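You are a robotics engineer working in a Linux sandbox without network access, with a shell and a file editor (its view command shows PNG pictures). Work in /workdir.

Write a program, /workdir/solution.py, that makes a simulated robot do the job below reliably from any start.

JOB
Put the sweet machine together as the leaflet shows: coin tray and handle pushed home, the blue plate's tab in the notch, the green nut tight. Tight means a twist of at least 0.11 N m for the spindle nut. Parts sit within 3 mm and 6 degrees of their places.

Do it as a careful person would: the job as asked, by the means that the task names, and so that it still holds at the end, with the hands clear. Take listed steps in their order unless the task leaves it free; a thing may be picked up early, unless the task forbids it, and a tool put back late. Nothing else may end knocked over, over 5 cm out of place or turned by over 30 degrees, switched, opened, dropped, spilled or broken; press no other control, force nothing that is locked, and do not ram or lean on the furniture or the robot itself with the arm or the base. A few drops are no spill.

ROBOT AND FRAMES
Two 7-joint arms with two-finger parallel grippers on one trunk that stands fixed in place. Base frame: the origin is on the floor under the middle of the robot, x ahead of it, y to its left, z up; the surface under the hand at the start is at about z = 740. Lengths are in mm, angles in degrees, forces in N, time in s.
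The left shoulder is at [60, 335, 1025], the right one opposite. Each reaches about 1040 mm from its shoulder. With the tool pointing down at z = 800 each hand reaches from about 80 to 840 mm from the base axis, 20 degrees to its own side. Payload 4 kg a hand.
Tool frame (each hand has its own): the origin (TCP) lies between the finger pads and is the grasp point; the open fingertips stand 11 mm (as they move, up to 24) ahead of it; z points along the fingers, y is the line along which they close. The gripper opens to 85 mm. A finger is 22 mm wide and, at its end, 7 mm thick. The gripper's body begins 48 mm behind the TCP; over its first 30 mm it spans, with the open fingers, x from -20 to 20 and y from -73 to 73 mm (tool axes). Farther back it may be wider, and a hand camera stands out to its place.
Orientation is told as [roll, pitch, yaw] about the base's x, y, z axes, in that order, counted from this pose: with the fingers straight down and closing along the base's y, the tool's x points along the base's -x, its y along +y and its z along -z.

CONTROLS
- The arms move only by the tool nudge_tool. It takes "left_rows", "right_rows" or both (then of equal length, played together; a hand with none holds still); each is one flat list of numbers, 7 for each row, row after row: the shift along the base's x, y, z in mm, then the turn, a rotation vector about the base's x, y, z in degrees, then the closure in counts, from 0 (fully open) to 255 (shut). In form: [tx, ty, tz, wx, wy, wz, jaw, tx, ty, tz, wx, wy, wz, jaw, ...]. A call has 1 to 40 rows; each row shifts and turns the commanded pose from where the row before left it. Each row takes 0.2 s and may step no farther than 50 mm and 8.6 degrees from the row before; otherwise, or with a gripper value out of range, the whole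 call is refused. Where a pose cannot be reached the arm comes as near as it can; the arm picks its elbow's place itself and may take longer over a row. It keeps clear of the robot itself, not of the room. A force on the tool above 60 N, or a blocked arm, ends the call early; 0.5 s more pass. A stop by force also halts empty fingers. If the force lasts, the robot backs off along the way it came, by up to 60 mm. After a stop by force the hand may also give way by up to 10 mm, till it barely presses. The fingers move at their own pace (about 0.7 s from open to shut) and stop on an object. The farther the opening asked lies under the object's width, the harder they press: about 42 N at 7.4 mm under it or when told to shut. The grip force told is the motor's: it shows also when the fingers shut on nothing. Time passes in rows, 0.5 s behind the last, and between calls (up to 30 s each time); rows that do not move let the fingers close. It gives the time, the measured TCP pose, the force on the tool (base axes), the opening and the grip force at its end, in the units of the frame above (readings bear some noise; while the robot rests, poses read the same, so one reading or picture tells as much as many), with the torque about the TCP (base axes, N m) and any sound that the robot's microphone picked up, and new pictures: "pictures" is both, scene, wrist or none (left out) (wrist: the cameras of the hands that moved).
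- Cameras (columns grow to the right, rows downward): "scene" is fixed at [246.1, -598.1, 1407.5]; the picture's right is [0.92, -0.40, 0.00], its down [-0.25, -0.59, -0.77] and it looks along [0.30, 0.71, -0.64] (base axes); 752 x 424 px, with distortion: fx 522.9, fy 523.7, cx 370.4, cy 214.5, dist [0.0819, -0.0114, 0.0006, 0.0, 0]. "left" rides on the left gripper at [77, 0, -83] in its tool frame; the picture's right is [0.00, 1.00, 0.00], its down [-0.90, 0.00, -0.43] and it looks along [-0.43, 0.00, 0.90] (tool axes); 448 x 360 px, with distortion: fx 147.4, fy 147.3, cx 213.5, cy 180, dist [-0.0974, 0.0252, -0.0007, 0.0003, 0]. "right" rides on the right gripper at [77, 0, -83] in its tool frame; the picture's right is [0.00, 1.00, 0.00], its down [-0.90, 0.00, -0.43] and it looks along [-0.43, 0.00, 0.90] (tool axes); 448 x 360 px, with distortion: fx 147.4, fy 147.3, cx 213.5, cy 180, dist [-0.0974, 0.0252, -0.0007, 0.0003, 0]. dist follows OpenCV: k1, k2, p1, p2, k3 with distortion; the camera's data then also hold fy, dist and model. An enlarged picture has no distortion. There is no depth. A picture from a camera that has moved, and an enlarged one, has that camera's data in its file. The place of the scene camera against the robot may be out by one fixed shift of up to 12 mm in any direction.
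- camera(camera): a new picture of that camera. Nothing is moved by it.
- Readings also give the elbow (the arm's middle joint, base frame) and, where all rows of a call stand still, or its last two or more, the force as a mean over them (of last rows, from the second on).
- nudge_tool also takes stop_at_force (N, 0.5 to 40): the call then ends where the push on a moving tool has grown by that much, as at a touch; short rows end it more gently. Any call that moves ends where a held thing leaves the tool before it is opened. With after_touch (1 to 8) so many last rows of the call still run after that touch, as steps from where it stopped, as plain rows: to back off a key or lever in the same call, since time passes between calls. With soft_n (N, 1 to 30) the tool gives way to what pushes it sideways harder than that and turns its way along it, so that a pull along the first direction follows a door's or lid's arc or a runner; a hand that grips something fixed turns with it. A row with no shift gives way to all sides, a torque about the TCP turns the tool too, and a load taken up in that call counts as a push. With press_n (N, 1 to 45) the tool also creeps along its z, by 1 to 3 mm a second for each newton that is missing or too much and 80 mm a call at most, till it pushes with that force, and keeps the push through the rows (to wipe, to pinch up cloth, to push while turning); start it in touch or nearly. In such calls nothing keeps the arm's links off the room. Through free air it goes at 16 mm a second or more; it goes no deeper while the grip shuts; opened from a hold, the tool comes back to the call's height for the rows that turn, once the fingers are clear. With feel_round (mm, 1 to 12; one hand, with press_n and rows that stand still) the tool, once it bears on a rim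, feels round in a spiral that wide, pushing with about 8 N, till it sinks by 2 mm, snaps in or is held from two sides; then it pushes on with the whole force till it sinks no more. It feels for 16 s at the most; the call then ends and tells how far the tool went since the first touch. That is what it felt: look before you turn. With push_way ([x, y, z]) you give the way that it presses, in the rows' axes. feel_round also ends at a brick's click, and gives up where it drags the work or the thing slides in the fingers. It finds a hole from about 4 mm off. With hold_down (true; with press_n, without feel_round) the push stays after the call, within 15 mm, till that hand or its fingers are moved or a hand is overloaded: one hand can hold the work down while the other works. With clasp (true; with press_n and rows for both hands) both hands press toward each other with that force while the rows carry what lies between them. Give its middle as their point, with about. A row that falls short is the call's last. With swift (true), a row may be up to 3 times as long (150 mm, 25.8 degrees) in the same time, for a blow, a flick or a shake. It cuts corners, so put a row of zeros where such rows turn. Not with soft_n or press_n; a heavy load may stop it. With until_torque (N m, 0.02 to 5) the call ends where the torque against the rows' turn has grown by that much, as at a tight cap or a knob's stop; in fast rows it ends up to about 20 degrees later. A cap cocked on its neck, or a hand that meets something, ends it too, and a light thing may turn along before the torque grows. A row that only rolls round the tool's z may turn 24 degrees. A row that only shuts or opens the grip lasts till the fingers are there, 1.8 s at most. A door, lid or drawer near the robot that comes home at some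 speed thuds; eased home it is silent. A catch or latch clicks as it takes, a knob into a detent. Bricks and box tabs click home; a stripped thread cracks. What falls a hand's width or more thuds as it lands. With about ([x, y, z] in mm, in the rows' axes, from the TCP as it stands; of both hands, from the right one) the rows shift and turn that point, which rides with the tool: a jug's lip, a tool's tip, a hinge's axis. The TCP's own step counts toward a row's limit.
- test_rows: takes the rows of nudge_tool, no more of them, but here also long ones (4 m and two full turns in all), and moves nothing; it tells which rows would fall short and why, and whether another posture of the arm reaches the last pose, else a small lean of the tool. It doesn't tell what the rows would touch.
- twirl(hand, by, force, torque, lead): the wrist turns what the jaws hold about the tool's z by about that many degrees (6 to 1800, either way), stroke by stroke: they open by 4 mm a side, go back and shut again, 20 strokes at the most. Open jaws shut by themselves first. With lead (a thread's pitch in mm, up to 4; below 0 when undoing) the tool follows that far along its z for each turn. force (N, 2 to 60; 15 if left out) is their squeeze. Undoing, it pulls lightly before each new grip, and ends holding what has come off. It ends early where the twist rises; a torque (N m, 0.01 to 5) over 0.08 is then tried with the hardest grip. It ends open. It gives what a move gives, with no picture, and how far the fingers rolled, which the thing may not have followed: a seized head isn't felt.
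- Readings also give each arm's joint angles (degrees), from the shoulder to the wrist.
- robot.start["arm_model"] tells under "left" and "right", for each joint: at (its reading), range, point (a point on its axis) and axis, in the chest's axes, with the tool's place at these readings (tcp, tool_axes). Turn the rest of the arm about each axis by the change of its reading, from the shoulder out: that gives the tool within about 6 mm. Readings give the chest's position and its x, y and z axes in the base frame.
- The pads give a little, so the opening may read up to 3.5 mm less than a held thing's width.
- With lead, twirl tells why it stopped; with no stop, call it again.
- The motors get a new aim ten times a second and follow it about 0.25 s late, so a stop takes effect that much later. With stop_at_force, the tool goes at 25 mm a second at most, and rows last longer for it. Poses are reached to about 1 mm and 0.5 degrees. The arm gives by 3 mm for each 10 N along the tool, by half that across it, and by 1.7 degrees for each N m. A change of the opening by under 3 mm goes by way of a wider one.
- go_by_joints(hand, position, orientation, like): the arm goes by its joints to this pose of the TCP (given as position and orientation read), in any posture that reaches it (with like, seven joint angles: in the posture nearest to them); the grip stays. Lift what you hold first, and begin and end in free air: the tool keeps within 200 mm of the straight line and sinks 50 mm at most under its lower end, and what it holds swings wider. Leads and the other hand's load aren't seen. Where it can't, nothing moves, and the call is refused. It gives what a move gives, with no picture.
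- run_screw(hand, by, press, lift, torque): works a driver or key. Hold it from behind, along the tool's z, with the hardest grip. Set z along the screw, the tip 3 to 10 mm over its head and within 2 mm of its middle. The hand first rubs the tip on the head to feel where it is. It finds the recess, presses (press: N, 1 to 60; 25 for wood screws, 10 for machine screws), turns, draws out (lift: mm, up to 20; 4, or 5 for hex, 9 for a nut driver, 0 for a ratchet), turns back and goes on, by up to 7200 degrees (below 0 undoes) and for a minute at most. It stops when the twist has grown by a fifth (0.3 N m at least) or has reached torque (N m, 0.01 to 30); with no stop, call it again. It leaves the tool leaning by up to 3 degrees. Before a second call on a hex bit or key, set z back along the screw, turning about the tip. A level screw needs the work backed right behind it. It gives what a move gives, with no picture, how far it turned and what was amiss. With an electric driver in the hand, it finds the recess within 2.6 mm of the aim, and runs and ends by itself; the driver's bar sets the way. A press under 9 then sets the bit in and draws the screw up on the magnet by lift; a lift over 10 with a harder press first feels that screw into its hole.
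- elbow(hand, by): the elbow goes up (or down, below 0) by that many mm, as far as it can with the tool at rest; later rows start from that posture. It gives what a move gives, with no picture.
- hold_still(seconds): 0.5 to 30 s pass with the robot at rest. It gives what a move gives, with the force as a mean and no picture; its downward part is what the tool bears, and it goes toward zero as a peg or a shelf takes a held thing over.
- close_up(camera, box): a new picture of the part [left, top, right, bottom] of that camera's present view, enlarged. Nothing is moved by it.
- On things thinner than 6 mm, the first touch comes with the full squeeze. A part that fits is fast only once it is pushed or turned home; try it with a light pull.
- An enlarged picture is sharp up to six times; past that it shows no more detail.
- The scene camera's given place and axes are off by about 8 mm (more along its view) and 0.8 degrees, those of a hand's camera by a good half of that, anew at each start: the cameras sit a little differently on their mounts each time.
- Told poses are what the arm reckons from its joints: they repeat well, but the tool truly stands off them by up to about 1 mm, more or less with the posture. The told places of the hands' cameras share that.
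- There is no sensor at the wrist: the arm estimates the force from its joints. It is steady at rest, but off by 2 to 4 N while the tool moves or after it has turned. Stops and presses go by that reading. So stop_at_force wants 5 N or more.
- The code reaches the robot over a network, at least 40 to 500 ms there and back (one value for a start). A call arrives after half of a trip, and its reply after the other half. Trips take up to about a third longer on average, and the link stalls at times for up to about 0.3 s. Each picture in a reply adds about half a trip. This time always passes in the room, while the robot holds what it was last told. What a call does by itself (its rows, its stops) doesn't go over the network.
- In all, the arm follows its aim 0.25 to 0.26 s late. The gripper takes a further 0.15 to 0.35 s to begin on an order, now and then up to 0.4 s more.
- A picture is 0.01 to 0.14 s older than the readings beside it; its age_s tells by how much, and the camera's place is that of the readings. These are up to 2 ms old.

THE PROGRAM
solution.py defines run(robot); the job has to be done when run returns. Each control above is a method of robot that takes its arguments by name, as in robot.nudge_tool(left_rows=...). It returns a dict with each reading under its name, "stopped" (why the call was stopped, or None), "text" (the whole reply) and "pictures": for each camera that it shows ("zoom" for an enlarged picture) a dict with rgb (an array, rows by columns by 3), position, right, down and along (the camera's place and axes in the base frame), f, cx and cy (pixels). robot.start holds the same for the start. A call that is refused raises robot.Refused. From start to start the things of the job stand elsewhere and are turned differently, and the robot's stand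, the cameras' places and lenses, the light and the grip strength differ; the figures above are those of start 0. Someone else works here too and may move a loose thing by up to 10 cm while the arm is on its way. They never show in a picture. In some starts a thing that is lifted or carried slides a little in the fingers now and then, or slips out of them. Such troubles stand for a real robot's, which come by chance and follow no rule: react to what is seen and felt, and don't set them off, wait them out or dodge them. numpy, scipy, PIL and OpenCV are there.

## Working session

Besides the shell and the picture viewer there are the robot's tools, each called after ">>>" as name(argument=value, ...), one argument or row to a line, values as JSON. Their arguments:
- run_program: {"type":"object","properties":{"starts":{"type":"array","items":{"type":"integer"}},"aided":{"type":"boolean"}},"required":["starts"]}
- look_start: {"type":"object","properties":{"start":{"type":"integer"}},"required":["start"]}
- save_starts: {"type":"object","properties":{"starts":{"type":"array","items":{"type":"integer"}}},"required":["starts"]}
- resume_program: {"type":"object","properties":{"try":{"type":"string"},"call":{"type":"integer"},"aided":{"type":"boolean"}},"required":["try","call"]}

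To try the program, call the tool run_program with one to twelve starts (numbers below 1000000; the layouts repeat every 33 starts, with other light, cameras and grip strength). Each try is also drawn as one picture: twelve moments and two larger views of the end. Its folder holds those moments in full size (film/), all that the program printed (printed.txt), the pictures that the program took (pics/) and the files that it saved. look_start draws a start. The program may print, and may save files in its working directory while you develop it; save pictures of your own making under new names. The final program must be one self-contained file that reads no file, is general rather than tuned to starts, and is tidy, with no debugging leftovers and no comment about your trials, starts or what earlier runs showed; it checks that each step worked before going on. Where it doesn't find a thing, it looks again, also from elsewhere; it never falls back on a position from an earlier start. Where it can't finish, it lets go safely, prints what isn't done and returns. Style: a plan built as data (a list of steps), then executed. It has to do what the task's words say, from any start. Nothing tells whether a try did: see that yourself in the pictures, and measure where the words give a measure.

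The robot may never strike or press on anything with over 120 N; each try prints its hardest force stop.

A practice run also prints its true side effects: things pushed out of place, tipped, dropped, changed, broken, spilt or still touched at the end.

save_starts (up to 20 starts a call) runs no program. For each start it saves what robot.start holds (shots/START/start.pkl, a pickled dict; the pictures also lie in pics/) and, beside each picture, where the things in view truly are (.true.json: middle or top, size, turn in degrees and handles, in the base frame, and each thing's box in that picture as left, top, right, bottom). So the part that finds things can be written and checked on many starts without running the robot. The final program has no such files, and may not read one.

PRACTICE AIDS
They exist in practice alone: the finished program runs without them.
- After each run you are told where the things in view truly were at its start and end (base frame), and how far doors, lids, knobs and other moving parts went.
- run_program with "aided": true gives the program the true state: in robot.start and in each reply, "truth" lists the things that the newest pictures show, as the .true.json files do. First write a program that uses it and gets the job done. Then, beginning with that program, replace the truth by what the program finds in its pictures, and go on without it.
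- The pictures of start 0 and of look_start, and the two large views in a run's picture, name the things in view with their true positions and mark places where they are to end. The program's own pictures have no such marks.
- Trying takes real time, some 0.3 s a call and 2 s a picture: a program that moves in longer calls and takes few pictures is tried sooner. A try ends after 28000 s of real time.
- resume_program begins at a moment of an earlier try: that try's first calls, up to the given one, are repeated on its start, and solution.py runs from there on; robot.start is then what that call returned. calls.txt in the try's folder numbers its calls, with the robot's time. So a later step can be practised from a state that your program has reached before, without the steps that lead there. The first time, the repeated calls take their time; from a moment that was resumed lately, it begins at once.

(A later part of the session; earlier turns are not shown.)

```bash
cd /workdir && wc -l src/*.py solution.py && cat src/f_task.py
```

```text
   236 src/a_geom.py
   119 src/b_parts.py
   234 src/c_vision.py
   146 src/d_arm.py
   171 src/e_plan.py
   437 src/f_task.py
    81 src/z_dev.py
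  1424 solution.py
  2848 total
# ---------------------------------------------------------------- the work

Load = namedtuple("Load", "part grasp held")
Gate = namedtuple("Gate", "before after")

# Where each part is lined up and where it is then brought, as shifts from its seat.
GATES = {
    TRAY: [Gate((0, -83.5, 1.5), (0, 0, 0.1))],
    HANDLE: [Gate((0, -18, 0), (0, 0, 0))],
    GEAR: [Gate((0, 0, 73), (0, 0, 0))],
    WHEEL: [Gate((0, 0, 55), (0, 0, 0))],
    PLATE: [Gate((0, 0, 33), (0, 0, 20)), Gate((0, 0, 8), (0, 0, 0))],
    NUT: [Gate((0, 0, 18), (0, 0, 7.5))],
    GLOBE: [Gate((0, 0, 15.5), (0, 0, 0))],
    LID: [Gate((0, 0, 11), (0, 0, 0))],
}
ENTRIES = {TRAY: (0, -RUNS[TRAY], 1.5), HANDLE: (0, -RUNS[HANDLE], 0), GLOBE: (0, 0, 58)}

# Sideways shifts at which a part is tried at a gate, in turn.
TRIES = [(0, 0), (0, 0.9), (0, -0.9), (0.8, 0), (-0.8, 0), (0, 1.8), (0, -1.8), (0.8, 1), (-0.8, -1), (-0.8, 1),
         (0.8, -1), (0, 2.7), (0, -2.7), (1.6, 0), (-1.6, 0)]

STATIONS = [("right", pointing((490, -120, 1070), 0, 11)), ("left", pointing((490, 180, 1070), 0, 11)),
            ("left", pointing((600, 150, 1050), 0, 20)), ("left", pointing((400, 330, 1050), 0, 15)),
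            ("right", pointing((600, -130, 1050), 0, 20)), ("right", pointing((400, -290, 1050), 0, 15)),
            ("right", pointing((370, 20, 1020), 0, 10))]
# Heading from the arm's own bearing, tilt and height of the views that measure a camera's mount.
MOUNT_VIEWS = ((0, 20, 280), (-85, 0, 200), (-85, 15, 80), (0, 0, 80), (85, 15, 80), (85, 0, 200))

PITCH, THREAD_TURNS, STROKE = 1.25, 6, 270


class Assembly:
    def __init__(self, robot):
        self.robot = robot
        self.arms = {side: Arm(robot, side) for side in ("right", "left")}
        self.layout = Layout(list(self.arms.values()))
        self.frames = self.layout.frames
        self.arm, self.load = None, None
        self.fitted, self.calibrated, self.kept_free = [], [], ~self.layout.strange

    # ------------------------------------------------------------ moving

    def use(self, arm):
        """Makes an arm the working one; the other goes out of the way."""
        if arm is not self.arm:
            for self.arm in self.arms.values():
                if self.arm is not arm:
                    self.travel(self.arm.rest)
            self.arm = arm

    def travel(self, goal):
        """Goes up, across and down to a tool pose."""
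        arm, step = self.arm, 22 if self.load else 35
        goal, body = arm.within_reach(goal), hand_skin(round(max(arm.opening, arm.gap)))
        if self.load:
            body = np.vstack([body, carry(self.load.held, self.load.part.skin)])
        for winding in arm.windings(goal):
            across = self.layout.lifted_clear([arm.aim] + between(arm.aim, goal, step, winding), body)
            up, down = between(arm.aim, across[0], step), between(across[-1], goal, step)
            path = [arm.within_reach(tool) for tool in up + across[1:] + down + [goal]]
            if arm.can_follow(path):
                return self.checked(arm.follow(path))
        high = [arm.within_reach(raised(tool, max(TABLE + 380 - tool[2, 3], 0))) for tool in (arm.aim, goal)]
        self.checked(arm.follow([arm.within_reach(tool) for tool in between(arm.aim, high[0], step)]))
        arm.repose(high[1])
        return self.checked(arm.move(goal, step))

    def checked(self, stopped):
        """Raises where a move was stopped or the fingers have lost what they held."""
        if self.load and abs(self.arm.gap - self.load.grasp.grip.width) > 3.5:
            part, self.load = self.load.part, None
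            raise Trouble(f"the {part.name} is no longer in the fingers")
        if stopped:
            raise Trouble(stopped)

    # ------------------------------------------------------------ looking

    def view_of(self, part, frame, margin=15):
        screens = self.layout.screens(part)
        if self.load and self.load.part is not part and self.load.part.opaque:
            screens.append((self.load.part.bulk, self.arm.tool @ self.load.held))
        return self.arm.look_at(carry(frame, part.middle), part.size + margin, screens)

    def place(self, part, frame):
        """Notes where a part is; what is fitted to the base moves with it."""
        if part is BASE:
            for rider in self.fitted:
                self.frames[rider] = frame @ inverse(self.frames[BASE]) @ self.frames[rider]
        self.frames[part] = frame

    def search(self, part, wide, to_beat=0.0):
        """Looks closely at the likeliest places in a wide view; gives the merit of the best find so far."""
        options = candidates(wide, part)
        for option in options[:3]:
            middle = carry(option.frame, part.middle)
            if (option.score > max(0.15, 0.7 * options[0].score, to_beat) and abs(middle[1] - wide.camera[1, 3]) < 200
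                    and not any(length(middle[:2] - carry(frame, other.middle)[:2]) < 0.7 * other.radius
                                for other, frame in self.frames.items() if other.radius > part.radius)):
                found = recognise(self.view_of(part, option.frame), part, option.frame, 15,
                                  ON_TABLE if self.arm in self.calibrated else UPRIGHT)
                if found.score > SURE and option.score * found.score > to_beat:
                    to_beat = option.score * found.score
                    self.place(part, raised(found.frame, TABLE - found.frame[2, 3]))
        return to_beat

    def survey(self):
        """Finds the base and every loose part, from as many places as that takes."""
        merits, views = {part: 0.0 for part in PARTS if part not in self.fitted}, []
        for side, station in STATIONS:
            self.use(self.arms[side])
            self.arm.opening = 85
            self.travel(station)
            views.append(self.arm.look_wide())
            merits = {part: self.search(part, views[-1], merit) for part, merit in merits.items()}
            if len(views) > 1 and all(merits.values()):
                return self.layout.map_table(views)
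        raise Trouble("found no " + ", no ".join(part.name for part in merits if not merits[part]))

    def measure(self, part, spread=ON_TABLE, swing=20):
        """Looks at a part where it should be, else round about; gives how far it was from there."""
        before = self.frames[part]
        found = recognise(self.view_of(part, before), part, before, 15, spread, swing)
        if found.score > SURE:
            self.place(part, found.frame)
        elif part in self.fitted or not self.search(part, self.arm.look_wide()):
            raise Trouble(f"the {part.name} is not where it was")
        return length(carry(self.frames[part], part.skin) - carry(before, part.skin)).max()

    def measure_load(self):
        """Looks how the held part lies in the fingers; gives how far that is from what was thought."""
        part, tool = self.load.part, self.arm.tool
        before = tool @ self.load.held
        view = self.view_of(part, before, 8)
        spread, pivot = HELD_FLAT if part in (TRAY, HANDLE) else HELD_ROUND, before @ self.load.grasp.grip.pivot
        found = best_fit(view, part, [before], spread, pivot)
        if found.score < 0.9:
            guesses = [shifted(pivot, (x, 0, z, 0, pitch, 0)) @ before
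                       for x, z, pitch in product((-4, 0, 4), (0, -4), (-7, 0, 7))]
            found = best_fit(view, part, guesses, spread, pivot)
        if found.score < 0.5:
            raise Trouble(f"cannot see how the {part.name} lies in the fingers")
        self.load = self.load._replace(held=inverse(tool) @ found.frame)
        return length(carry(found.frame, part.skin) - carry(before, part.skin)).max()

    def calibrate(self, side):
        """Finds how a hand's camera sits on its mount, from views all round one part."""
        arm = self.arms[side]
        self.use(arm)
        part = min((WHEEL, PLATE), key=lambda target: length(self.frames[target][:3, 3] - arm.shoulder))
        frame, views = self.frames[part], []
        middle = carry(frame, part.middle)
        for heading, tilt, height in MOUNT_VIEWS:
            tool = pointing(middle, arm.bearing(pointing(middle)) + heading, tilt) @ flat(x=-height / 4, z=-height)
            while self.layout.crowding(arm.within_reach(tool), 85) > 0.3:
                tool = raised(tool, 15)
            self.travel(raised(tool, 10))
            views.append(self.view_of(part, frame, 20))
        frame, change = fit(views, part, frame, ON_TABLE + MOUNT_PLAY, (12, 10, 8, 6, 4, 3, 2, 1.3, 0.8, 0.5, 0.5))
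        for view in views:
            view.camera = view.camera @ pose(change[6:9], change[9:])
        if min(agreement(view, part, frame) for view in views) < SURE:
            raise Trouble(f"the {side} camera's views of the {part.name} disagree")
        arm.mount = arm.mount @ pose(change[6:9], change[9:])
        self.calibrated.append(arm)

    # ------------------------------------------------------------ taking and putting down

    def take(self, part, choose):
        """Grips a part by the grasp that choose gives for where it lies, after a close look."""
        for _ in range(4):
            grasp = choose()
            if np.isinf(grasp.cost):
                raise Trouble(f"cannot get at the {part.name}")
            self.use(grasp.arm)
            self.arm.opening = grasp.grip.opening
            self.travel(raised(self.frames[part] @ grasp.grip.tool, HOVER))
            if self.measure(part) < 8:
                break
        else:
            raise Trouble(f"the {part.name} does not stay put")
        tool = self.frames[part] @ grasp.grip.tool
        self.checked(self.arm.move(self.arm.within_reach(raised(tool, 35))) or self.arm.move(tool, 5, stop_at_force=14))
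        self.arm.open(0)
        x, _, z = carry(inverse(self.arm.tool), tool[:3, 3])
        self.load = Load(part, grasp, pose((x, 0, z)) @ inverse(grasp.grip.tool))
        self.checked(None)

    def lift(self):
        del self.frames[self.load.part]
        self.checked(self.arm.move(raised(self.arm.aim, 12), 4))

    def let_go(self):
        """Eases off, opens the fingers and draws them clear."""
        arm, load = self.arm, self.load
        self.place(load.part, arm.tool @ load.held)
        self.load = None
        if length(arm.aim[:3, 3] - arm.tool[:3, 3]) > 1:
            arm.move(pose(arm.tool[:3, 3] - arm.aim[:3, 3]) @ arm.aim)
        arm.open(load.grasp.grip.opening)
        self.checked(arm.follow([arm.within_reach(raised(arm.aim, height)) for height in (3, 8, 16, 28, 42, HOVER, HOVER)]))

    def put_down(self, spot):
        self.travel(raised(spot, 30) @ inverse(self.load.held))
        self.measure_load()
        self.arm.move(raised(spot, -1) @ inverse(self.load.held), 4, stop_at_force=12)
        self.checked(None)
        part = self.load.part
        self.let_go()
        self.frames[part] = spot
        self.measure(part)

    def route(self, part):
        """The part's poses where its way into the base begins and ends."""
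        seat = self.frames[BASE] @ part.seat
        return [seat @ pose(ENTRIES.get(part, GATES[part][0].before)), seat @ pose(GATES[part][-1].after)]

    def fitting_grasp(self, part, frame):
        return self.layout.best_grasp(part, frame, self.route(part), self.arm)

    def shift_aside(self, part, suits=lambda spot: True):
        """Moves a part to the nearest free spot that suits, turned so that it is easy to take again."""
        for spot in self.layout.free_spots(part, self.frames[part], self.kept_free):
            def choose():
                return self.layout.best_grasp(part, self.frames[part], [spot], self.arm)

            if choose().cost < np.inf and suits(spot):
                self.take(part, choose)
                self.lift()
                return self.put_down(spot @ self.load.grasp.spin)
        raise Trouble(f"no room to move the {part.name} to")

    # ------------------------------------------------------------ the base

    def make_room(self):
        """Brings the base within reach with its front to the robot, and clears the tray's way."""
        for _ in range(10):
            stand = self.layout.best_stand([part for part in PARTS[1:] if part not in self.fitted])
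            if stand.frame is None:
                raise Trouble("there is no place for the base")
            self.kept_free = stand.room
            stays = stand.frame is self.frames[BASE]
            for part in stand.blockers:
                self.shift_aside(part)
            self.kept_free = np.zeros_like(stand.room)
            if stays:
                return
            if not stand.blockers:
                self.drag(stand.frame)
        raise Trouble("the base does not go where it is needed")

    def drag(self, stand):
        """Slides the base by its rim toward a stand, first shifting and then turning it, as far as one grip allows."""
        def course():
            halfway = flat(*stand[:3, 3], yaw_of(self.frames[BASE]))
            return (glide(self.frames[BASE], halfway, int(length(stand[:3, 3] - self.frames[BASE][:3, 3]) / 15) + 2)
                    + glide(halfway, stand, int(abs(wrap(yaw_of(stand) - yaw_of(halfway))) / 12) + 2)[1:])

        def costs(arm, grip):
            each = np.array([arm.strain(raised(frame @ grip.tool, 25))
                             + self.layout.crowding(frame @ grip.tool, grip.opening, BASE) for frame in course()])
            return each[np.isfinite(np.cumsum(each))]

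        def choose():
            options = [(arm, grip, costs(arm, grip)) for arm, grip in product(self.arms.values(), BASE.grips)]
            return min((Grasp(grip.cost + each.max() - len(each) / 2 if len(each) > 1 else np.inf, arm, grip, None)
                        for arm, grip, each in options), key=lambda grasp: grasp.cost)

        self.take(BASE, choose)
        arm, grip = self.arm, self.load.grasp.grip
        path = [arm.aim]
        for frame in course()[:len(costs(arm, grip))]:
            path += between(path[-1], raised(frame @ grip.tool, 4), 5, turn_step=5)
        arm.follow(path + [raised(path[-1], -4)], stop_at_force=38)
        self.checked(None)
        self.let_go()
        self.place(BASE, flat(*self.frames[BASE][:2, 3], TABLE, yaw_of(self.frames[BASE])))
        self.measure(BASE, swing=40)

    # ------------------------------------------------------------ fitting

    def offset(self, part, frame):
        """How far a part is from its seat: the shift in the base's axes, and the angle."""
        relative = inverse(self.frames[BASE] @ part.seat) @ frame
        return relative[:3, 3], length(turn_of(relative)) if part.period == 360 else lean_of(relative)

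    def fit_part(self, part):
        """Takes a part, lines it up by eye and slides it onto its seat."""
        if np.isinf(self.fitting_grasp(part, self.frames[part]).cost):
            self.shift_aside(part, lambda spot: self.fitting_grasp(part, spot).cost < np.inf)
        self.take(part, lambda: self.fitting_grasp(part, self.frames[part]))
        self.lift()
        arm, host = self.arm, GLOBE if part is LID else BASE

        def tool_at(shift):
            seat = flat(*self.frames[host][:2, 3], TABLE, yaw_of(self.frames[BASE])) @ part.seat
            return seat @ pose(shift) @ self.load.grasp.spin @ inverse(self.load.held)

        entry = ENTRIES.get(part, GATES[part][0].before)
        level = part in (TRAY, HANDLE)
        for _ in range(3):
            back = 15 if level else 0 if part is GLOBE else part.radius + 10
            self.travel(pose((70 if level else 22) * UP - back * around(heading_of(tool_at(entry)))) @ tool_at(entry))
            if self.measure(host) < 10:
                break
        self.measure_load()
        self.checked(arm.move(arm.within_reach(raised(tool_at(entry), 12))) or arm.move(tool_at(entry), 5))
        for gate in GATES[part]:
            self.checked(arm.move(tool_at(gate.before), 5))
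            self.pass_gate(gate, tool_at)
        self.let_go()
        self.fitted.append(part)
        self.verify(part, GATES[part][-1].after)

    def pass_gate(self, gate, tool_at):
        """Slides the held part from where it is lined up to where it should get; feels round where it catches."""
        arm = self.arm
        for number, (x, y) in enumerate(TRIES):
            if number % 5 == 0:
                self.measure_load()
            start, goal = tool_at(gate.before), tool_at(gate.after)
            way = unit(goal[:3, 3] - start[:3, 3])
            aside = x * start[:3, 1] + y * np.cross(way, start[:3, 1])
            arm.settle(pose(aside) @ start)
            arm.move(pose(aside + 6.5 * way) @ start, 2)
            self.checked(None)
            if (arm.aim - arm.tool)[:3, 3] @ way < 1.6:
                arm.move(pose(aside + 1.5 * way) @ goal, 4, stop_at_force=12)
                self.checked(None)
                if (goal - arm.tool)[:3, 3] @ way < 2.2:
                    return
            self.checked(arm.move(pose(aside) @ start, 4))
        raise Trouble(f"the {self.load.part.name} does not go in")

    def verify(self, part, expected=(0, 0, 0)):
        if part not in (GLOBE, LID):
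            self.measure(BASE)
        self.measure(part, LOOSE)
        shift, angle = self.offset(part, self.frames[part])
        if length(shift - expected) > 2.7 or angle > 5.5:
            print(f"the {part.name} sits {length(shift - expected):.1f} mm and {angle:.0f} degrees off")

    def tighten(self):
        """Screws the nut down, stroke by stroke, till the twist rises at its stop."""
        def over_nut(arm):
            tools = [flat(*self.frames[NUT][:3, 3], yaw_of(self.frames[NUT])) @ grip.tool
                     for grip in NUT.grips if not grip.cost]
            return min(tools, key=lambda tool: abs(wrap(heading_of(tool) - arm.bearing(tool) - STROKE / 2)))

        self.use(min(self.arms.values(), key=lambda arm: length(arm.wrist(over_nut(arm))) - 10 * (arm is self.arm)))
        arm, grip = self.arm, NUT.grips[0]
        arm.opening = grip.opening
        self.travel(raised(over_nut(arm), 30))
        self.measure(BASE)
        self.measure(NUT, LOOSE)
        self.frames[NUT][:2, 3] = self.frames[BASE][:2, 3]
        start = over_nut(arm)
        self.checked(arm.move(start, 5, stop_at_force=14))
        free_turn = 360 * (THREAD_TURNS - 0.4)
        for done in range(0, 360 * (THREAD_TURNS + 3), STROKE):
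            def screwed(angle):
                return raised(start, -PITCH * min((done + angle) / 360, THREAD_TURNS)) @ flat(yaw=angle)

            arm.settle(screwed(0))
            arm.open(0)
            if abs(arm.gap - grip.width) > 3.5:
                raise Trouble("the fingers missed the nut")
            angles = [0.0]
            while angles[-1] < STROKE:
                angles.append(min(STROKE, angles[-1] + (15 if done + angles[-1] < free_turn else 2.5)))
            stopped = arm.follow([raised(screwed(angle), 0 if done else -1.5) for angle in angles], until_torque=0.35)
            if stopped:
                break
            arm.open(grip.opening - 4)
            self.checked(arm.follow([arm.aim @ flat(yaw=-angle) for angle in np.linspace(0, STROKE, 14)]))
        else:
            raise Trouble("the nut does not come tight")
        arm.open(grip.opening)
        self.checked(arm.move(arm.within_reach(raised(arm.aim, 40))))
        self.frames[NUT] = self.frames[BASE] @ NUT.seat
        self.measure(NUT, LOOSE, 180)
        self.verify(NUT)

    def stand_back(self):
        for self.arm in (self.arm, *self.arms.values()):
            self.travel(self.arm.rest)

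    def recover(self):
        """Frees the hand after a mishap and looks the table over afresh."""
        if self.load:
            part, frame = self.load.part, self.arm.tool @ self.load.held
            for spot in self.layout.free_spots(part, frame, self.kept_free):
                tool = spot @ inverse(self.load.held)
                if self.arm.strain(tool) + self.layout.crowding(tool, self.load.grasp.grip.opening) < 3:
                    self.put_down(spot)
                    break
        self.survey()


Step = namedtuple("Step", "what action arguments")

PLAN = [
    Step("find the parts", Assembly.survey, ()),
    Step("measure the left camera's mount", Assembly.calibrate, ("left",)),
    Step("measure the right camera's mount", Assembly.calibrate, ("right",)),
    Step("measure where the parts lie", Assembly.survey, ()),
    Step("make room in front of the base", Assembly.make_room, ()),
    Step("push the coin tray home", Assembly.fit_part, (TRAY,)),
    Step("push the wing handle home", Assembly.fit_part, (HANDLE,)),
    Step("bring the spindle within reach", Assembly.make_room, ()),
    Step("put the drive gear on the spindle", Assembly.fit_part, (GEAR,)),
    Step("put the pocket wheel on the spindle", Assembly.fit_part, (WHEEL,)),
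    Step("put the cover plate on, its tab in the notch", Assembly.fit_part, (PLATE,)),
    Step("put the nut on the spindle", Assembly.fit_part, (NUT,)),
    Step("tighten the nut", Assembly.tighten, ()),
    Step("put the globe on", Assembly.fit_part, (GLOBE,)),
    Step("put the lid on", Assembly.fit_part, (LID,)),
    Step("take the hands away", Assembly.stand_back, ()),
]
ATTEMPTS = 2


def run(robot):
    job = Assembly(robot)
    for number, step in enumerate(PLAN):
        for attempt in range(ATTEMPTS):
            try:
                if attempt:
                    job.recover()
                step.action(job, *step.arguments)
                break
            except (Trouble, robot.Refused) as trouble:
                print(f"{step.what}: {trouble}")
        else:
            print("Not done: " + "; ".join(left.what for left in PLAN[number:]))
            return
    print("The sweet machine is put together.")
```

>>> run_program(
  starts=[0,9],
  aided=true,
)

```text
start 0: the program ran to its end; ended at 187 s after 143 calls; force stops 0; side effects: none; picture: runs/025_start0/film.png
truly, at the start (base frame, mm): sweet machine base middle [608.0, -18.0, 813.0], turned -98.0 degrees; coin tray middle [410.0, -74.0, 753.0], turned -112.0 degrees; wing handle middle [452.0, 34.0, 748.0], turned -26.0 degrees; drive gear middle [385.0, 124.0, 749.0], turned -126.0 degrees; pocket wheel middle [512.0, 133.0, 751.0], turned -75.0 degrees; cover plate middle [510.0, -204.0, 747.0], turned -109.0 degrees; sweet machine globe middle [656.0, 162.0, 790.0], turned -91.0 degrees; sweet machine lid middle [636.0, -172.0, 761.0], turned -178.0 degrees; spindle nut middle [427.0, -208.0, 748.0], turned -76.0 degrees; square post middle [540.0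, 280.0, 841.0], turned -90.0 degrees; square post middle [620.0, 280.0, 841.0], turned -90.0 degrees; brass thumb nut middle [435.0, 250.0, 748.0], turned 90.0 degrees; brass thumb nut middle [400.0, 310.0, 748.0], turned 90.0 degrees; post block middle [580.0, 280.0, 754.0], turned -90.0 degrees; small soy sauce bottle middle [585.0, -360.0, 801.0], turned 3.0 degrees; peg hook middle [467.0, 451.0, 769.0], turned -90.0 degrees
truly, at the end (base frame, mm): sweet machine base middle [608.0, -18.0, 813.0], turned -98.0 degrees; coin tray middle [585.0, -15.0, 758.0], turned -98.0 degrees; wing handle middle [380.0, 35.0, 748.0], turned -90.0 degrees; drive gear middle [385.0, 124.0, 749.0], turned -126.0 degrees; pocket wheel middle [512.0, 133.0, 751.0], turned -75.0 degrees; cover plate middle [510.0, -204.0, 747.0], turned -109.0 degrees; sweet machine globe middle [656.0, 162.0, 790.0], turned -91.0 degrees; sweet machine lid middle [636.0, -172.0, 761.0], turned -178.0 degrees; spindle nut middle [427.0, -208.0, 748.0], turned -76.0 degrees; brass thumb nut middle [435.0, 250.0, 748.0], turned 90.0 degrees; square post middle [540.0, 280.0, 841.0], turned -90.0 degrees; square post middle [620.0, 280.0, 841.0], turned -90.0 degrees; post block middle [580.0, 280.0, 754.0], turned -90.0 degrees; sweet machine leaflet middle [849.0, -16.0, 953.0], turned -90.0 degrees; brass thumb nut middle [400.0, 310.0, 748.0], turned 90.0 degrees; small soy sauce bottle middle [585.0, -360.0, 801.0], turned 3.0 degrees
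push the coin tray home: the coin tray is not where it was
push the coin tray home: the coin tray is not where it was
Not done: push the coin tray home; push the wing handle home; bring the spindle within reach; put the drive gear on the spindle; put the pocket wheel on the spindle; put the cover plate on, its tab in the notch; put the nut on the spindle; tighten the nut; put the globe on; put the lid on; take the hands away
t 186.6 real 147 views 57

start 9: the program ran to its end; ended at 207 s after 144 calls; force stops 0; side effects: none; picture: runs/025_start9/film.png
truly, at the start (base frame, mm): sweet machine base middle [621.0, 95.0, 813.0], turned -94.0 degrees; coin tray middle [478.0, 26.0, 753.0], turned -23.0 degrees; wing handle middle [468.0, 127.0, 748.0], turned 56.0 degrees; drive gear middle [344.0, 298.0, 749.0], turned 46.0 degrees; pocket wheel middle [493.0, 251.0, 751.0], turned -55.0 degrees; cover plate middle [496.0, -97.0, 747.0], turned 92.0 degrees; sweet machine globe middle [665.0, 243.0, 790.0], turned 88.0 degrees; sweet machine lid middle [648.0, -80.0, 761.0], turned -139.0 degrees; spindle nut middle [377.0, 51.0, 748.0], turned 79.0 degrees; square post middle [540.0, 380.0, 841.0], turned -90.0 degrees; square post middle [620.0, 380.0, 841.0], turned -90.0 degrees; brass thumb nut middle [435.0, 350.0, 748.0], turned 90.0 degrees; brass thumb nut middle [400.0, 410.0, 748.0], turned 90.0 degrees; post block middle [580.0, 380.0, 754.0], turned -90.0 degrees; peg hook middle [467.0, 551.0, 769.0], turned -90.0 degrees; small soy sauce bottle middle [585.0, -260.0, 801.0], turned 3.0 degrees
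truly, at the end (base frame, mm): sweet machine base middle [621.0, 95.0, 813.0], turned -94.0 degrees; coin tray middle [598.0, 95.0, 758.0], turned -94.0 degrees; wing handle middle [394.0, 125.0, 748.0], turned -90.0 degrees; drive gear middle [344.0, 298.0, 749.0], turned 46.0 degrees; pocket wheel middle [493.0, 251.0, 751.0], turned -55.0 degrees; cover plate middle [496.0, -97.0, 747.0], turned 92.0 degrees; sweet machine globe middle [665.0, 243.0, 790.0], turned 88.0 degrees; sweet machine lid middle [648.0, -80.0, 761.0], turned -139.0 degrees; spindle nut middle [377.0, 51.0, 748.0], turned 79.0 degrees; square post middle [540.0, 380.0, 841.0], turned -90.0 degrees; brass thumb nut middle [435.0, 350.0, 748.0], turned 90.0 degrees; square post middle [620.0, 380.0, 841.0], turned -90.0 degrees; post block middle [580.0, 380.0, 754.0], turned -90.0 degrees; sweet machine leaflet middle [849.0, 74.0, 953.0], turned -89.0 degrees; brass thumb nut middle [400.0, 410.0, 748.0], turned 90.0 degrees; small soy sauce bottle middle [585.0, -260.0, 801.0], turned 3.0 degrees
push the coin tray home: the coin tray is not where it was
push the coin tray home: the coin tray is not where it was
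Not done: push the coin tray home; push the wing handle home; bring the spindle within reach; put the drive gear on the spindle; put the pocket wheel on the spindle; put the cover plate on, its tab in the notch; put the nut on the spindle; tighten the nut; put the globe on; put the lid on; take the hands away
t 206.3 real 158 views 63
```

```bash
cd /workdir && cat src/a_geom.py src/b_parts.py
```

```text
"""Assembles the sweet machine in the order of its leaflet.

The parts are found by fitting their shapes to the edges in the hand cameras' pictures.
Grasps are chosen by checking reach and clearance. PLAN, at the end, lists the steps.
Lengths are in mm, angles in degrees, forces in N; poses are 4 x 4 matrices.
"""
from collections import namedtuple
from functools import lru_cache
from itertools import product

import cv2
import numpy as np
from scipy.spatial.transform import Rotation

# ---------------------------------------------------------------- poses

UP = np.array([0.0, 0.0, 1.0])


def pose(position=(0, 0, 0), turn=(0, 0, 0)):
    """The pose with this position and this rotation vector."""
    result = np.eye(4)
    result[:3, :3] = cv2.Rodrigues(np.radians(np.asarray(turn, float)))[0]
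    result[:3, 3] = position
    return result


def flat(x=0.0, y=0.0, z=0.0, yaw=0.0):
    return pose((x, y, z), (0, 0, yaw))


def inverse(frame):
    return np.linalg.inv(frame)


def carry(frame, points):
    """Points given in a frame, expressed in that frame's parent."""
    return np.asarray(points, float) @ frame[:3, :3].T + frame[:3, 3]


def turn_of(frame):
    return Rotation.from_matrix(frame[:3, :3]).as_rotvec(degrees=True)


def yaw_of(frame):
    return np.degrees(np.arctan2(frame[1, 0], frame[0, 0]))


def lean_of(frame):
    return np.degrees(np.arccos(np.clip(frame[2, 2], -1, 1)))


def wrap(angle, period=360.0):
    return (angle + period / 2) % period - period / 2


def length(vectors):
    return np.linalg.norm(vectors, axis=-1)


def unit(vectors):
    return vectors / np.maximum(length(vectors), 1e-9)[..., None]


def around(angles):
    """Level unit vectors at these bearings."""
    angles = np.radians(angles)
    return np.stack([np.cos(angles), np.sin(angles), np.zeros_like(angles)], -1)


def spaced(start, end, pitch):
    """The middles of equal pieces, at most pitch long, between two points."""
    count = int(np.ceil(length(end - start) / pitch))
    return start + np.outer((np.arange(count) + 0.5) / count, end - start)


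def joined(rows):
    return [np.concatenate(column) for column in zip(*rows)]


def ramp(values, low, high):
    return np.clip((values - low) / (high - low), 0, 1)


# ---------------------------------------------------------------- shapes

class Prism:
    """An upright convex body between two heights, less its holes; its edges may be rounded."""

    def __init__(self, low, high, holes, fillet):
        self.low, self.high, self.holes, self.fillet = low, high, holes, fillet

    def distance(self, points):
        """How far points lie outside (below zero: inside)."""
        level = np.abs(points[..., 2:] - (self.low + self.high) / 2) - (self.high - self.low) / 2
        faces = np.concatenate([self.side_distances(points), level], -1) + self.fillet
        result = faces.max(-1)
        if self.fillet:
            result = np.minimum(result, 0) + length(np.maximum(faces, 0)) - self.fillet
        for hole in self.holes:
            result = np.maximum(result, -hole.distance(points))
        return result

    def span(self, points, rays, inset=0.0):
        """Where rays enter and leave the body, its holes aside."""
        enter, leave = self.side_span(points, rays, inset)
        rise = np.where(np.abs(rays[:, 2]) < 1e-9, 1e-9, rays[:, 2])
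        ends = (np.array([[self.low + inset], [self.high - inset]]) - points[:, 2]) / rise
        return np.maximum(np.maximum(enter, ends.min(0)), 0), np.minimum(leave, ends.max(0))

    def hides(self, points, rays):
        enter, leave = self.span(points, rays, 0.35 * self.fillet)
        hidden = enter < leave
        for hole in self.holes:
            first, last = hole.span(points, rays)
            hidden &= ~((first <= enter + 1e-6) & (last >= leave - 1e-6))
        return hidden

    def edges(self, eye, pitch):
        """Points on all edges, the edges' directions and the directions between their faces."""
        points, along, outward = self.outline(eye, pitch, self.low, self.high)
        if self.fillet:
            points = points - self.fillet * outward
            across = unit(np.cross(along, eye - points))
            outward = across * np.sign(np.sum(across * outward, 1))[:, None]
            points = points + self.fillet * outward
        return joined([(points, along, outward)] + [
            hole.outline(eye, pitch, max(hole.low, self.low), min(hole.high, self.high)) for hole in self.holes])


class Disc(Prism):
    def __init__(self, radius, low, high, holes=(), fillet=0.0, centre=(0, 0)):
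        super().__init__(low, high, holes, fillet)
        self.radius, self.centre = radius, np.array([centre[0], centre[1], 0.0])

    def side_distances(self, points):
        return np.hypot(points[..., :1] - self.centre[0], points[..., 1:2] - self.centre[1]) - self.radius

    def side_span(self, points, rays, inset):
        offset, way = (points - self.centre)[:, :2], rays[:, :2]
        square = np.sum(way * way, 1) + 1e-12
        middle = -np.sum(offset * way, 1) / square
        half = np.sqrt(np.maximum(middle ** 2 - (np.sum(offset ** 2, 1) - (self.radius - inset) ** 2) / square, 0))
        return middle - half, middle + half

    def outline(self, eye, pitch, low, high):
        radial = around(np.linspace(0, 360, int(6.3 * self.radius / pitch) + 4, endpoint=False))
        found = [(self.centre + self.radius * radial + height * UP, np.cross(UP, radial), radial + side * UP)
                 for height, side in ((low, -1), (high, 1))]
        x, y = (eye - self.centre)[:2]
        if np.hypot(x, y) > self.radius:
            graze = np.arccos(self.radius / np.hypot(x, y)) * np.array([-1, 1])
            for normal in around(np.degrees(np.arctan2(y, x) + graze)):
                foot = self.centre + self.radius * normal
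                found.append(np.broadcast_arrays(spaced(foot + low * UP, foot + high * UP, pitch), UP, normal))
        return joined(found)


class Block(Prism):
    def __init__(self, corners, low, high, holes=(), fillet=0.0):
        super().__init__(low, high, holes, fillet)
        self.corners = np.array([(corner[0], corner[1], 0.0) for corner in corners])
        self.sides = unit(np.roll(self.corners, -1, 0) - self.corners)
        self.normals = np.cross(self.sides, UP)
        self.offsets = np.sum(self.normals * self.corners, 1)

    def side_distances(self, points):
        return points @ self.normals.T - self.offsets

    def side_span(self, points, rays, inset):
        rate = rays @ self.normals.T
        rate[np.abs(rate) < 1e-9] = 1e-9
        meet = (self.offsets - inset - points @ self.normals.T) / rate
        return np.where(rate < 0, meet, -np.inf).max(1), np.where(rate > 0, meet, np.inf).min(1)

    def outline(self, eye, pitch, low, high):
        found = []
        for i, (corner, along, normal) in enumerate(zip(self.corners, self.sides, self.normals)):
            points = spaced(corner, self.corners[(i + 1) % len(self.corners)], pitch)
            found += [(points + low * UP, along, normal - UP), (points + high * UP, along, normal + UP)]
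            if normal @ self.normals[i - 1] < 0.9:
                found.append((spaced(corner + low * UP, corner + high * UP, pitch), UP, normal + self.normals[i - 1]))
        counts = [len(points) for points, _, _ in found]
        points, along, outward = zip(*found)
        return np.concatenate(points), np.repeat(along, counts, 0), np.repeat(outward, counts, 0)


def box(x0, x1, y0, y1, low, high, holes=(), fillet=0.0):
    return Block([(x0, y0), (x1, y0), (x1, y1), (x0, y1)], low, high, holes, fillet)


def bar(half_width, y0, y1, low, high, holes=(), fillet=0.0):
    return box(-half_width, half_width, y0, y1, low, high, holes, fillet)


def bore(radius, centre=(0, 0)):
    return Disc(radius, -1, 200, centre=centre)


def distance_to(solids, points):
    return np.min([solid.distance(points) for solid in solids], 0)


def hidden_by(solids, points, eye):
    rays = unit(eye - points)
    return np.any([solid.hides(points, rays) for solid in solids], 0)


def visible_edges(solids, eye, pitch, opaque=True):
    """Points on the outward edges of a shape that an eye sees, and the edges' directions."""
    points, along, outward = joined(solid.edges(eye, pitch) for solid in solids)
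    outward = 0.2 * unit(outward)
    quarters = np.array([outward, -outward, np.cross(along, outward), np.cross(outward, along)])
    inside = distance_to(solids, points + quarters) < 0
    outside = points - np.sum(quarters * inside[..., None], 0)
    keep = (inside.sum(0) == 1) & (length(np.cross(unit(eye - points), along)) > 0.25)
    if opaque:
        keep[keep] = ~hidden_by(solids, outside[keep], eye)
    return points[keep], along[keep]


def skin(solids, pitch):
    """Points spread over the sides and faces of a shape."""
    found = []
    for solid in solids:
        rim, _, outward = solid.outline(np.zeros(3), pitch, 0, 1)
        rim = rim[outward[:, 2] < 0]
        if isinstance(solid, Block):
            rim = np.vstack([rim, solid.corners])
        levels = int(np.ceil((solid.high - solid.low) / pitch / 1.5)) + 1
        found += [rim + height * UP for height in np.linspace(solid.low, solid.high, levels)]
        if not solid.holes:
            found += [(rim[::3] + rim.mean(0)) / 2 + height * UP for height in (solid.low, solid.high)]
    return np.concatenate(found)


# ---------------------------------------------------------------- the hand and the parts

TABLE = 740.0


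def fingertip(gap):
    """How far the fingertips stand ahead of the TCP at this opening."""
    return np.sqrt(57.15 ** 2 - (gap / 2 - 5.7) ** 2) - 32.7


def finger_shape(gap, margin=0.0):
    tip = fingertip(gap) + margin
    links = ((11, 6.5, -37.5, 0), (7, 12, -44, -7), (14, 33, -56, -44))
    return [bar(half + margin, *sorted(side * (gap / 2 + np.array([-margin, thick + margin]))), tip + back, tip + front)
            for side in (-1, 1) for half, thick, back, front in links]


@lru_cache(maxsize=None)
def hand_skin(gap):
    """Points on the hand, its camera and its wrist, in the tool frame."""
    knuckle = 62 + gap * 11 / 85
    return skin(finger_shape(gap) + [
        bar(18, -knuckle, knuckle, -100, -56), bar(20, -42, 42, -56, -48), box(-57, -30, -18, 18, -124, -82),
        box(30, 100, -18, 18, -116, -82), box(0, 80, -46, 46, -172, -140), Disc(46, -260, -100)], 16)


def pointing(position=(0, 0, 0), heading=0.0, tilt=0.0):
    """A tool pose: the camera stands out toward the heading, and the fingers lean that way by tilt."""
    return flat(*position, heading) @ pose(turn=(0, -tilt, 0)) @ pose(turn=(180, 0, 0))


Grip = namedtuple("Grip", "tool pivot width opening cost")


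def grips(tip, width, opening, headings, tilts, period=360):
    """Tool poses in a part's frame with the fingertips at tip; the first tilt is liked best."""
    return [Grip(flat(yaw=spin) @ pointing(tip + 0.12 * abs(tilt) * UP, heading, tilt) @ flat(z=-fingertip(width)),
                 flat(yaw=spin) @ flat(*tip, heading), width, opening, abs(tilt - tilts[0]) / 20)
            for spin, heading, tilt in product(range(0, 360, period), headings, tilts)]


class Part:
    """A shape standing on z = 0, its colour, how it is held and where it sits in the base's frame.

    Clarity is the share of its edges that a picture shows as a rule.
    The shape repeats every period degrees about z; with a period of 0 it is round.
    """

    def __init__(self, name, shape, colour, clarity, period, holds, seat=(0, 0, 0), bulk=None, opaque=True):
        self.name, self.shape, self.colour, self.clarity, self.period = name, shape, colour, clarity, period
        self.grips, self.seat, self.bulk, self.opaque = holds, pose(seat), bulk or shape, opaque
        self.skin = skin(self.bulk, 10)
        self.middle = (self.skin.min(0) + self.skin.max(0)) / 2
        self.radius = length((self.skin - self.middle)[:, :2]).max()
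        self.size = length(self.skin - self.middle).max()


# Ranges of log(green), log(red / green) and log(blue / green), each counted from the table's.
RED = ((-1.2, 0.2), (0.4, 1.6), (-0.1, 0.4))
YELLOW = ((0.35, 1.3), (-0.4, 0.15), (-1.3, -0.2))
BLUE = ((-0.4, 0.7), (-1.0, -0.35), (0.5, 1.1))
GREEN = ((-0.3, 0.9), (-1.2, -0.5), (-0.5, -0.05))
WHITE = ((0.55, 1.6), (-0.38, -0.09), (0.06, 0.32))
CHROME = ((0.3, 1.6), (-0.38, -0.07), (0.06, 0.32))
GLASS = ((0.1, 1.3), (-0.35, -0.09), (0.08, 0.3))
BLACK = ((-1.2, 0.1), (-0.35, -0.1), (0.11, 0.32))
BARE = ((-0.7, 0.45), (-0.08, 0.12), (-0.1, 0.08))

TEETH = [Block(carry(flat(yaw=spin), [(24, -3.06, 0), (28.1, -0.96, 0), (28.1, 0.96, 0), (24, 3.06, 0)]), 0, 8)
         for spin in range(0, 360, 15)]
POCKETS = [bore(10.8, centre) for centre in 31 * around(np.arange(0.0, 360, 90))]
SPINDLE_TOP, RING_TOP, SHAFT_END = 145.0, 119.0, -80.0

BASE = Part(
    "base",
    [bar(62, -62, 62, 2.5, 75, fillet=1), Disc(61, 75, 107, [bore(49.3)]),
     Disc(53.85, 107, RING_TOP, [bore(49.3), bar(10, 45, 56, 106, 120)]), Disc(4.15, 75, SPINDLE_TOP, fillet=1.5),
     bar(29.9, -64, -62, 33, 73), bar(4, SHAFT_END, -62, 49, 57, fillet=0.8), box(36, 55.2, -64.8, -62, 37, 62)],
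    RED, 0.75, 360, grips(55 * around(45.0) + 81 * UP, 12, 34, (-45, 135), (0, 20), 90))
TRAY = Part(
    "coin tray",
    [bar(29.2, -29.8, 49.6, 1.1, 21, [bar(26.9, -27.5, 47.3, 3, 30)], 1.2),
     bar(33.9, -33.3, -30.4, 0, 26, fillet=0.8), bar(4.85, -50, -33.3, 1, 20, fillet=1.5)],
    BLACK, 0.62, 360, grips((0, -42.3, 4), 10, 32, (90,), (38,)) + grips((0, -47, 3), 10, 32, (90, 270), (0,)),
    seat=(0, -31.6, 5.3))
HANDLE = Part(
    "wing handle",
    [bar(22, -14.15, -1.45, 0.25, 15.7, fillet=4.3), bar(7.92, -1.5, 14, 0.15, 15.85)],
    CHROME, 0.55, 360, grips((0, -4.7, 1.9), 44, 62, (90,), (18, 30)) + grips((0, -7, 2.5), 44, 62, (90, 270), (0,)),
    seat=(0, -79, 45))
GEAR = Part(
    "drive gear",
    [Disc(25.6, 0, 8, [bore(5.05)]), Disc(11, 8, 18, [bore(5.05)])] + TEETH,
    WHITE, 0.58, 15, grips((0, 0, 9.2), 22, 40, (0,), (0, 15), 30),
    seat=(0, 0, 75), bulk=[Disc(27, 0, 8), Disc(11, 8, 18, [bore(5)])])
WHEEL = Part(
    "pocket wheel",
    [Disc(47, 0, 10, [bore(5.03)] + POCKETS), Disc(12, 10, 22, [bore(5.03)])],
    YELLOW, 0.85, 90, grips((0, 0, 11.3), 24, 42, (0,), (0, 20), 30), seat=(0, 0, 93))
PLATE = Part(
    "cover plate",
    [Block(47 * around(np.linspace(12.66, 167.34, 21)), 0, 3), bar(7.75, 40, 53, 0, 3),
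     Disc(16, 0, 3, [bore(5)]), Disc(11, 3, 15, [bore(5)])],
    BLUE, 0.85, 360, grips((0, 0, 4.2), 22, 40, (0,), (0, 20), 30), seat=(0, 0, 115))
NUT = Part(
    "spindle nut",
    [Block(15 * around(np.arange(0.0, 360, 45)), 3.6, 16, [bore(4.3)])],
    GREEN, 0.78, 45, grips((0, 0, 3.1), 28, 44, (22.5,), (0, 20), 45), seat=(0, 0, 130))
GLOBE = Part(
    "globe",
    [Disc(59, 0, 100, [bore(56)])],
    GLASS, 0.56, 0, grips((57.5, 0, 75.6), 5, 34, (90, 270), (0, 15), 30), seat=(0, 0, 107), opaque=False)
LID = Part(
    "lid",
    [Disc(60.85, 7.45, 13.5, fillet=1.5), Disc(12.3, 29.3, 43.3, fillet=2.5), Disc(55, 0, 7.45)],
    RED, 0.88, 0, grips((0, 0, 26), 26, 46, (0,), (0, 20), 30), seat=(0, 0, 199.3))
PARTS = (BASE, LID, GLOBE, WHEEL, PLATE, GEAR, TRAY, NUT, HANDLE)
```

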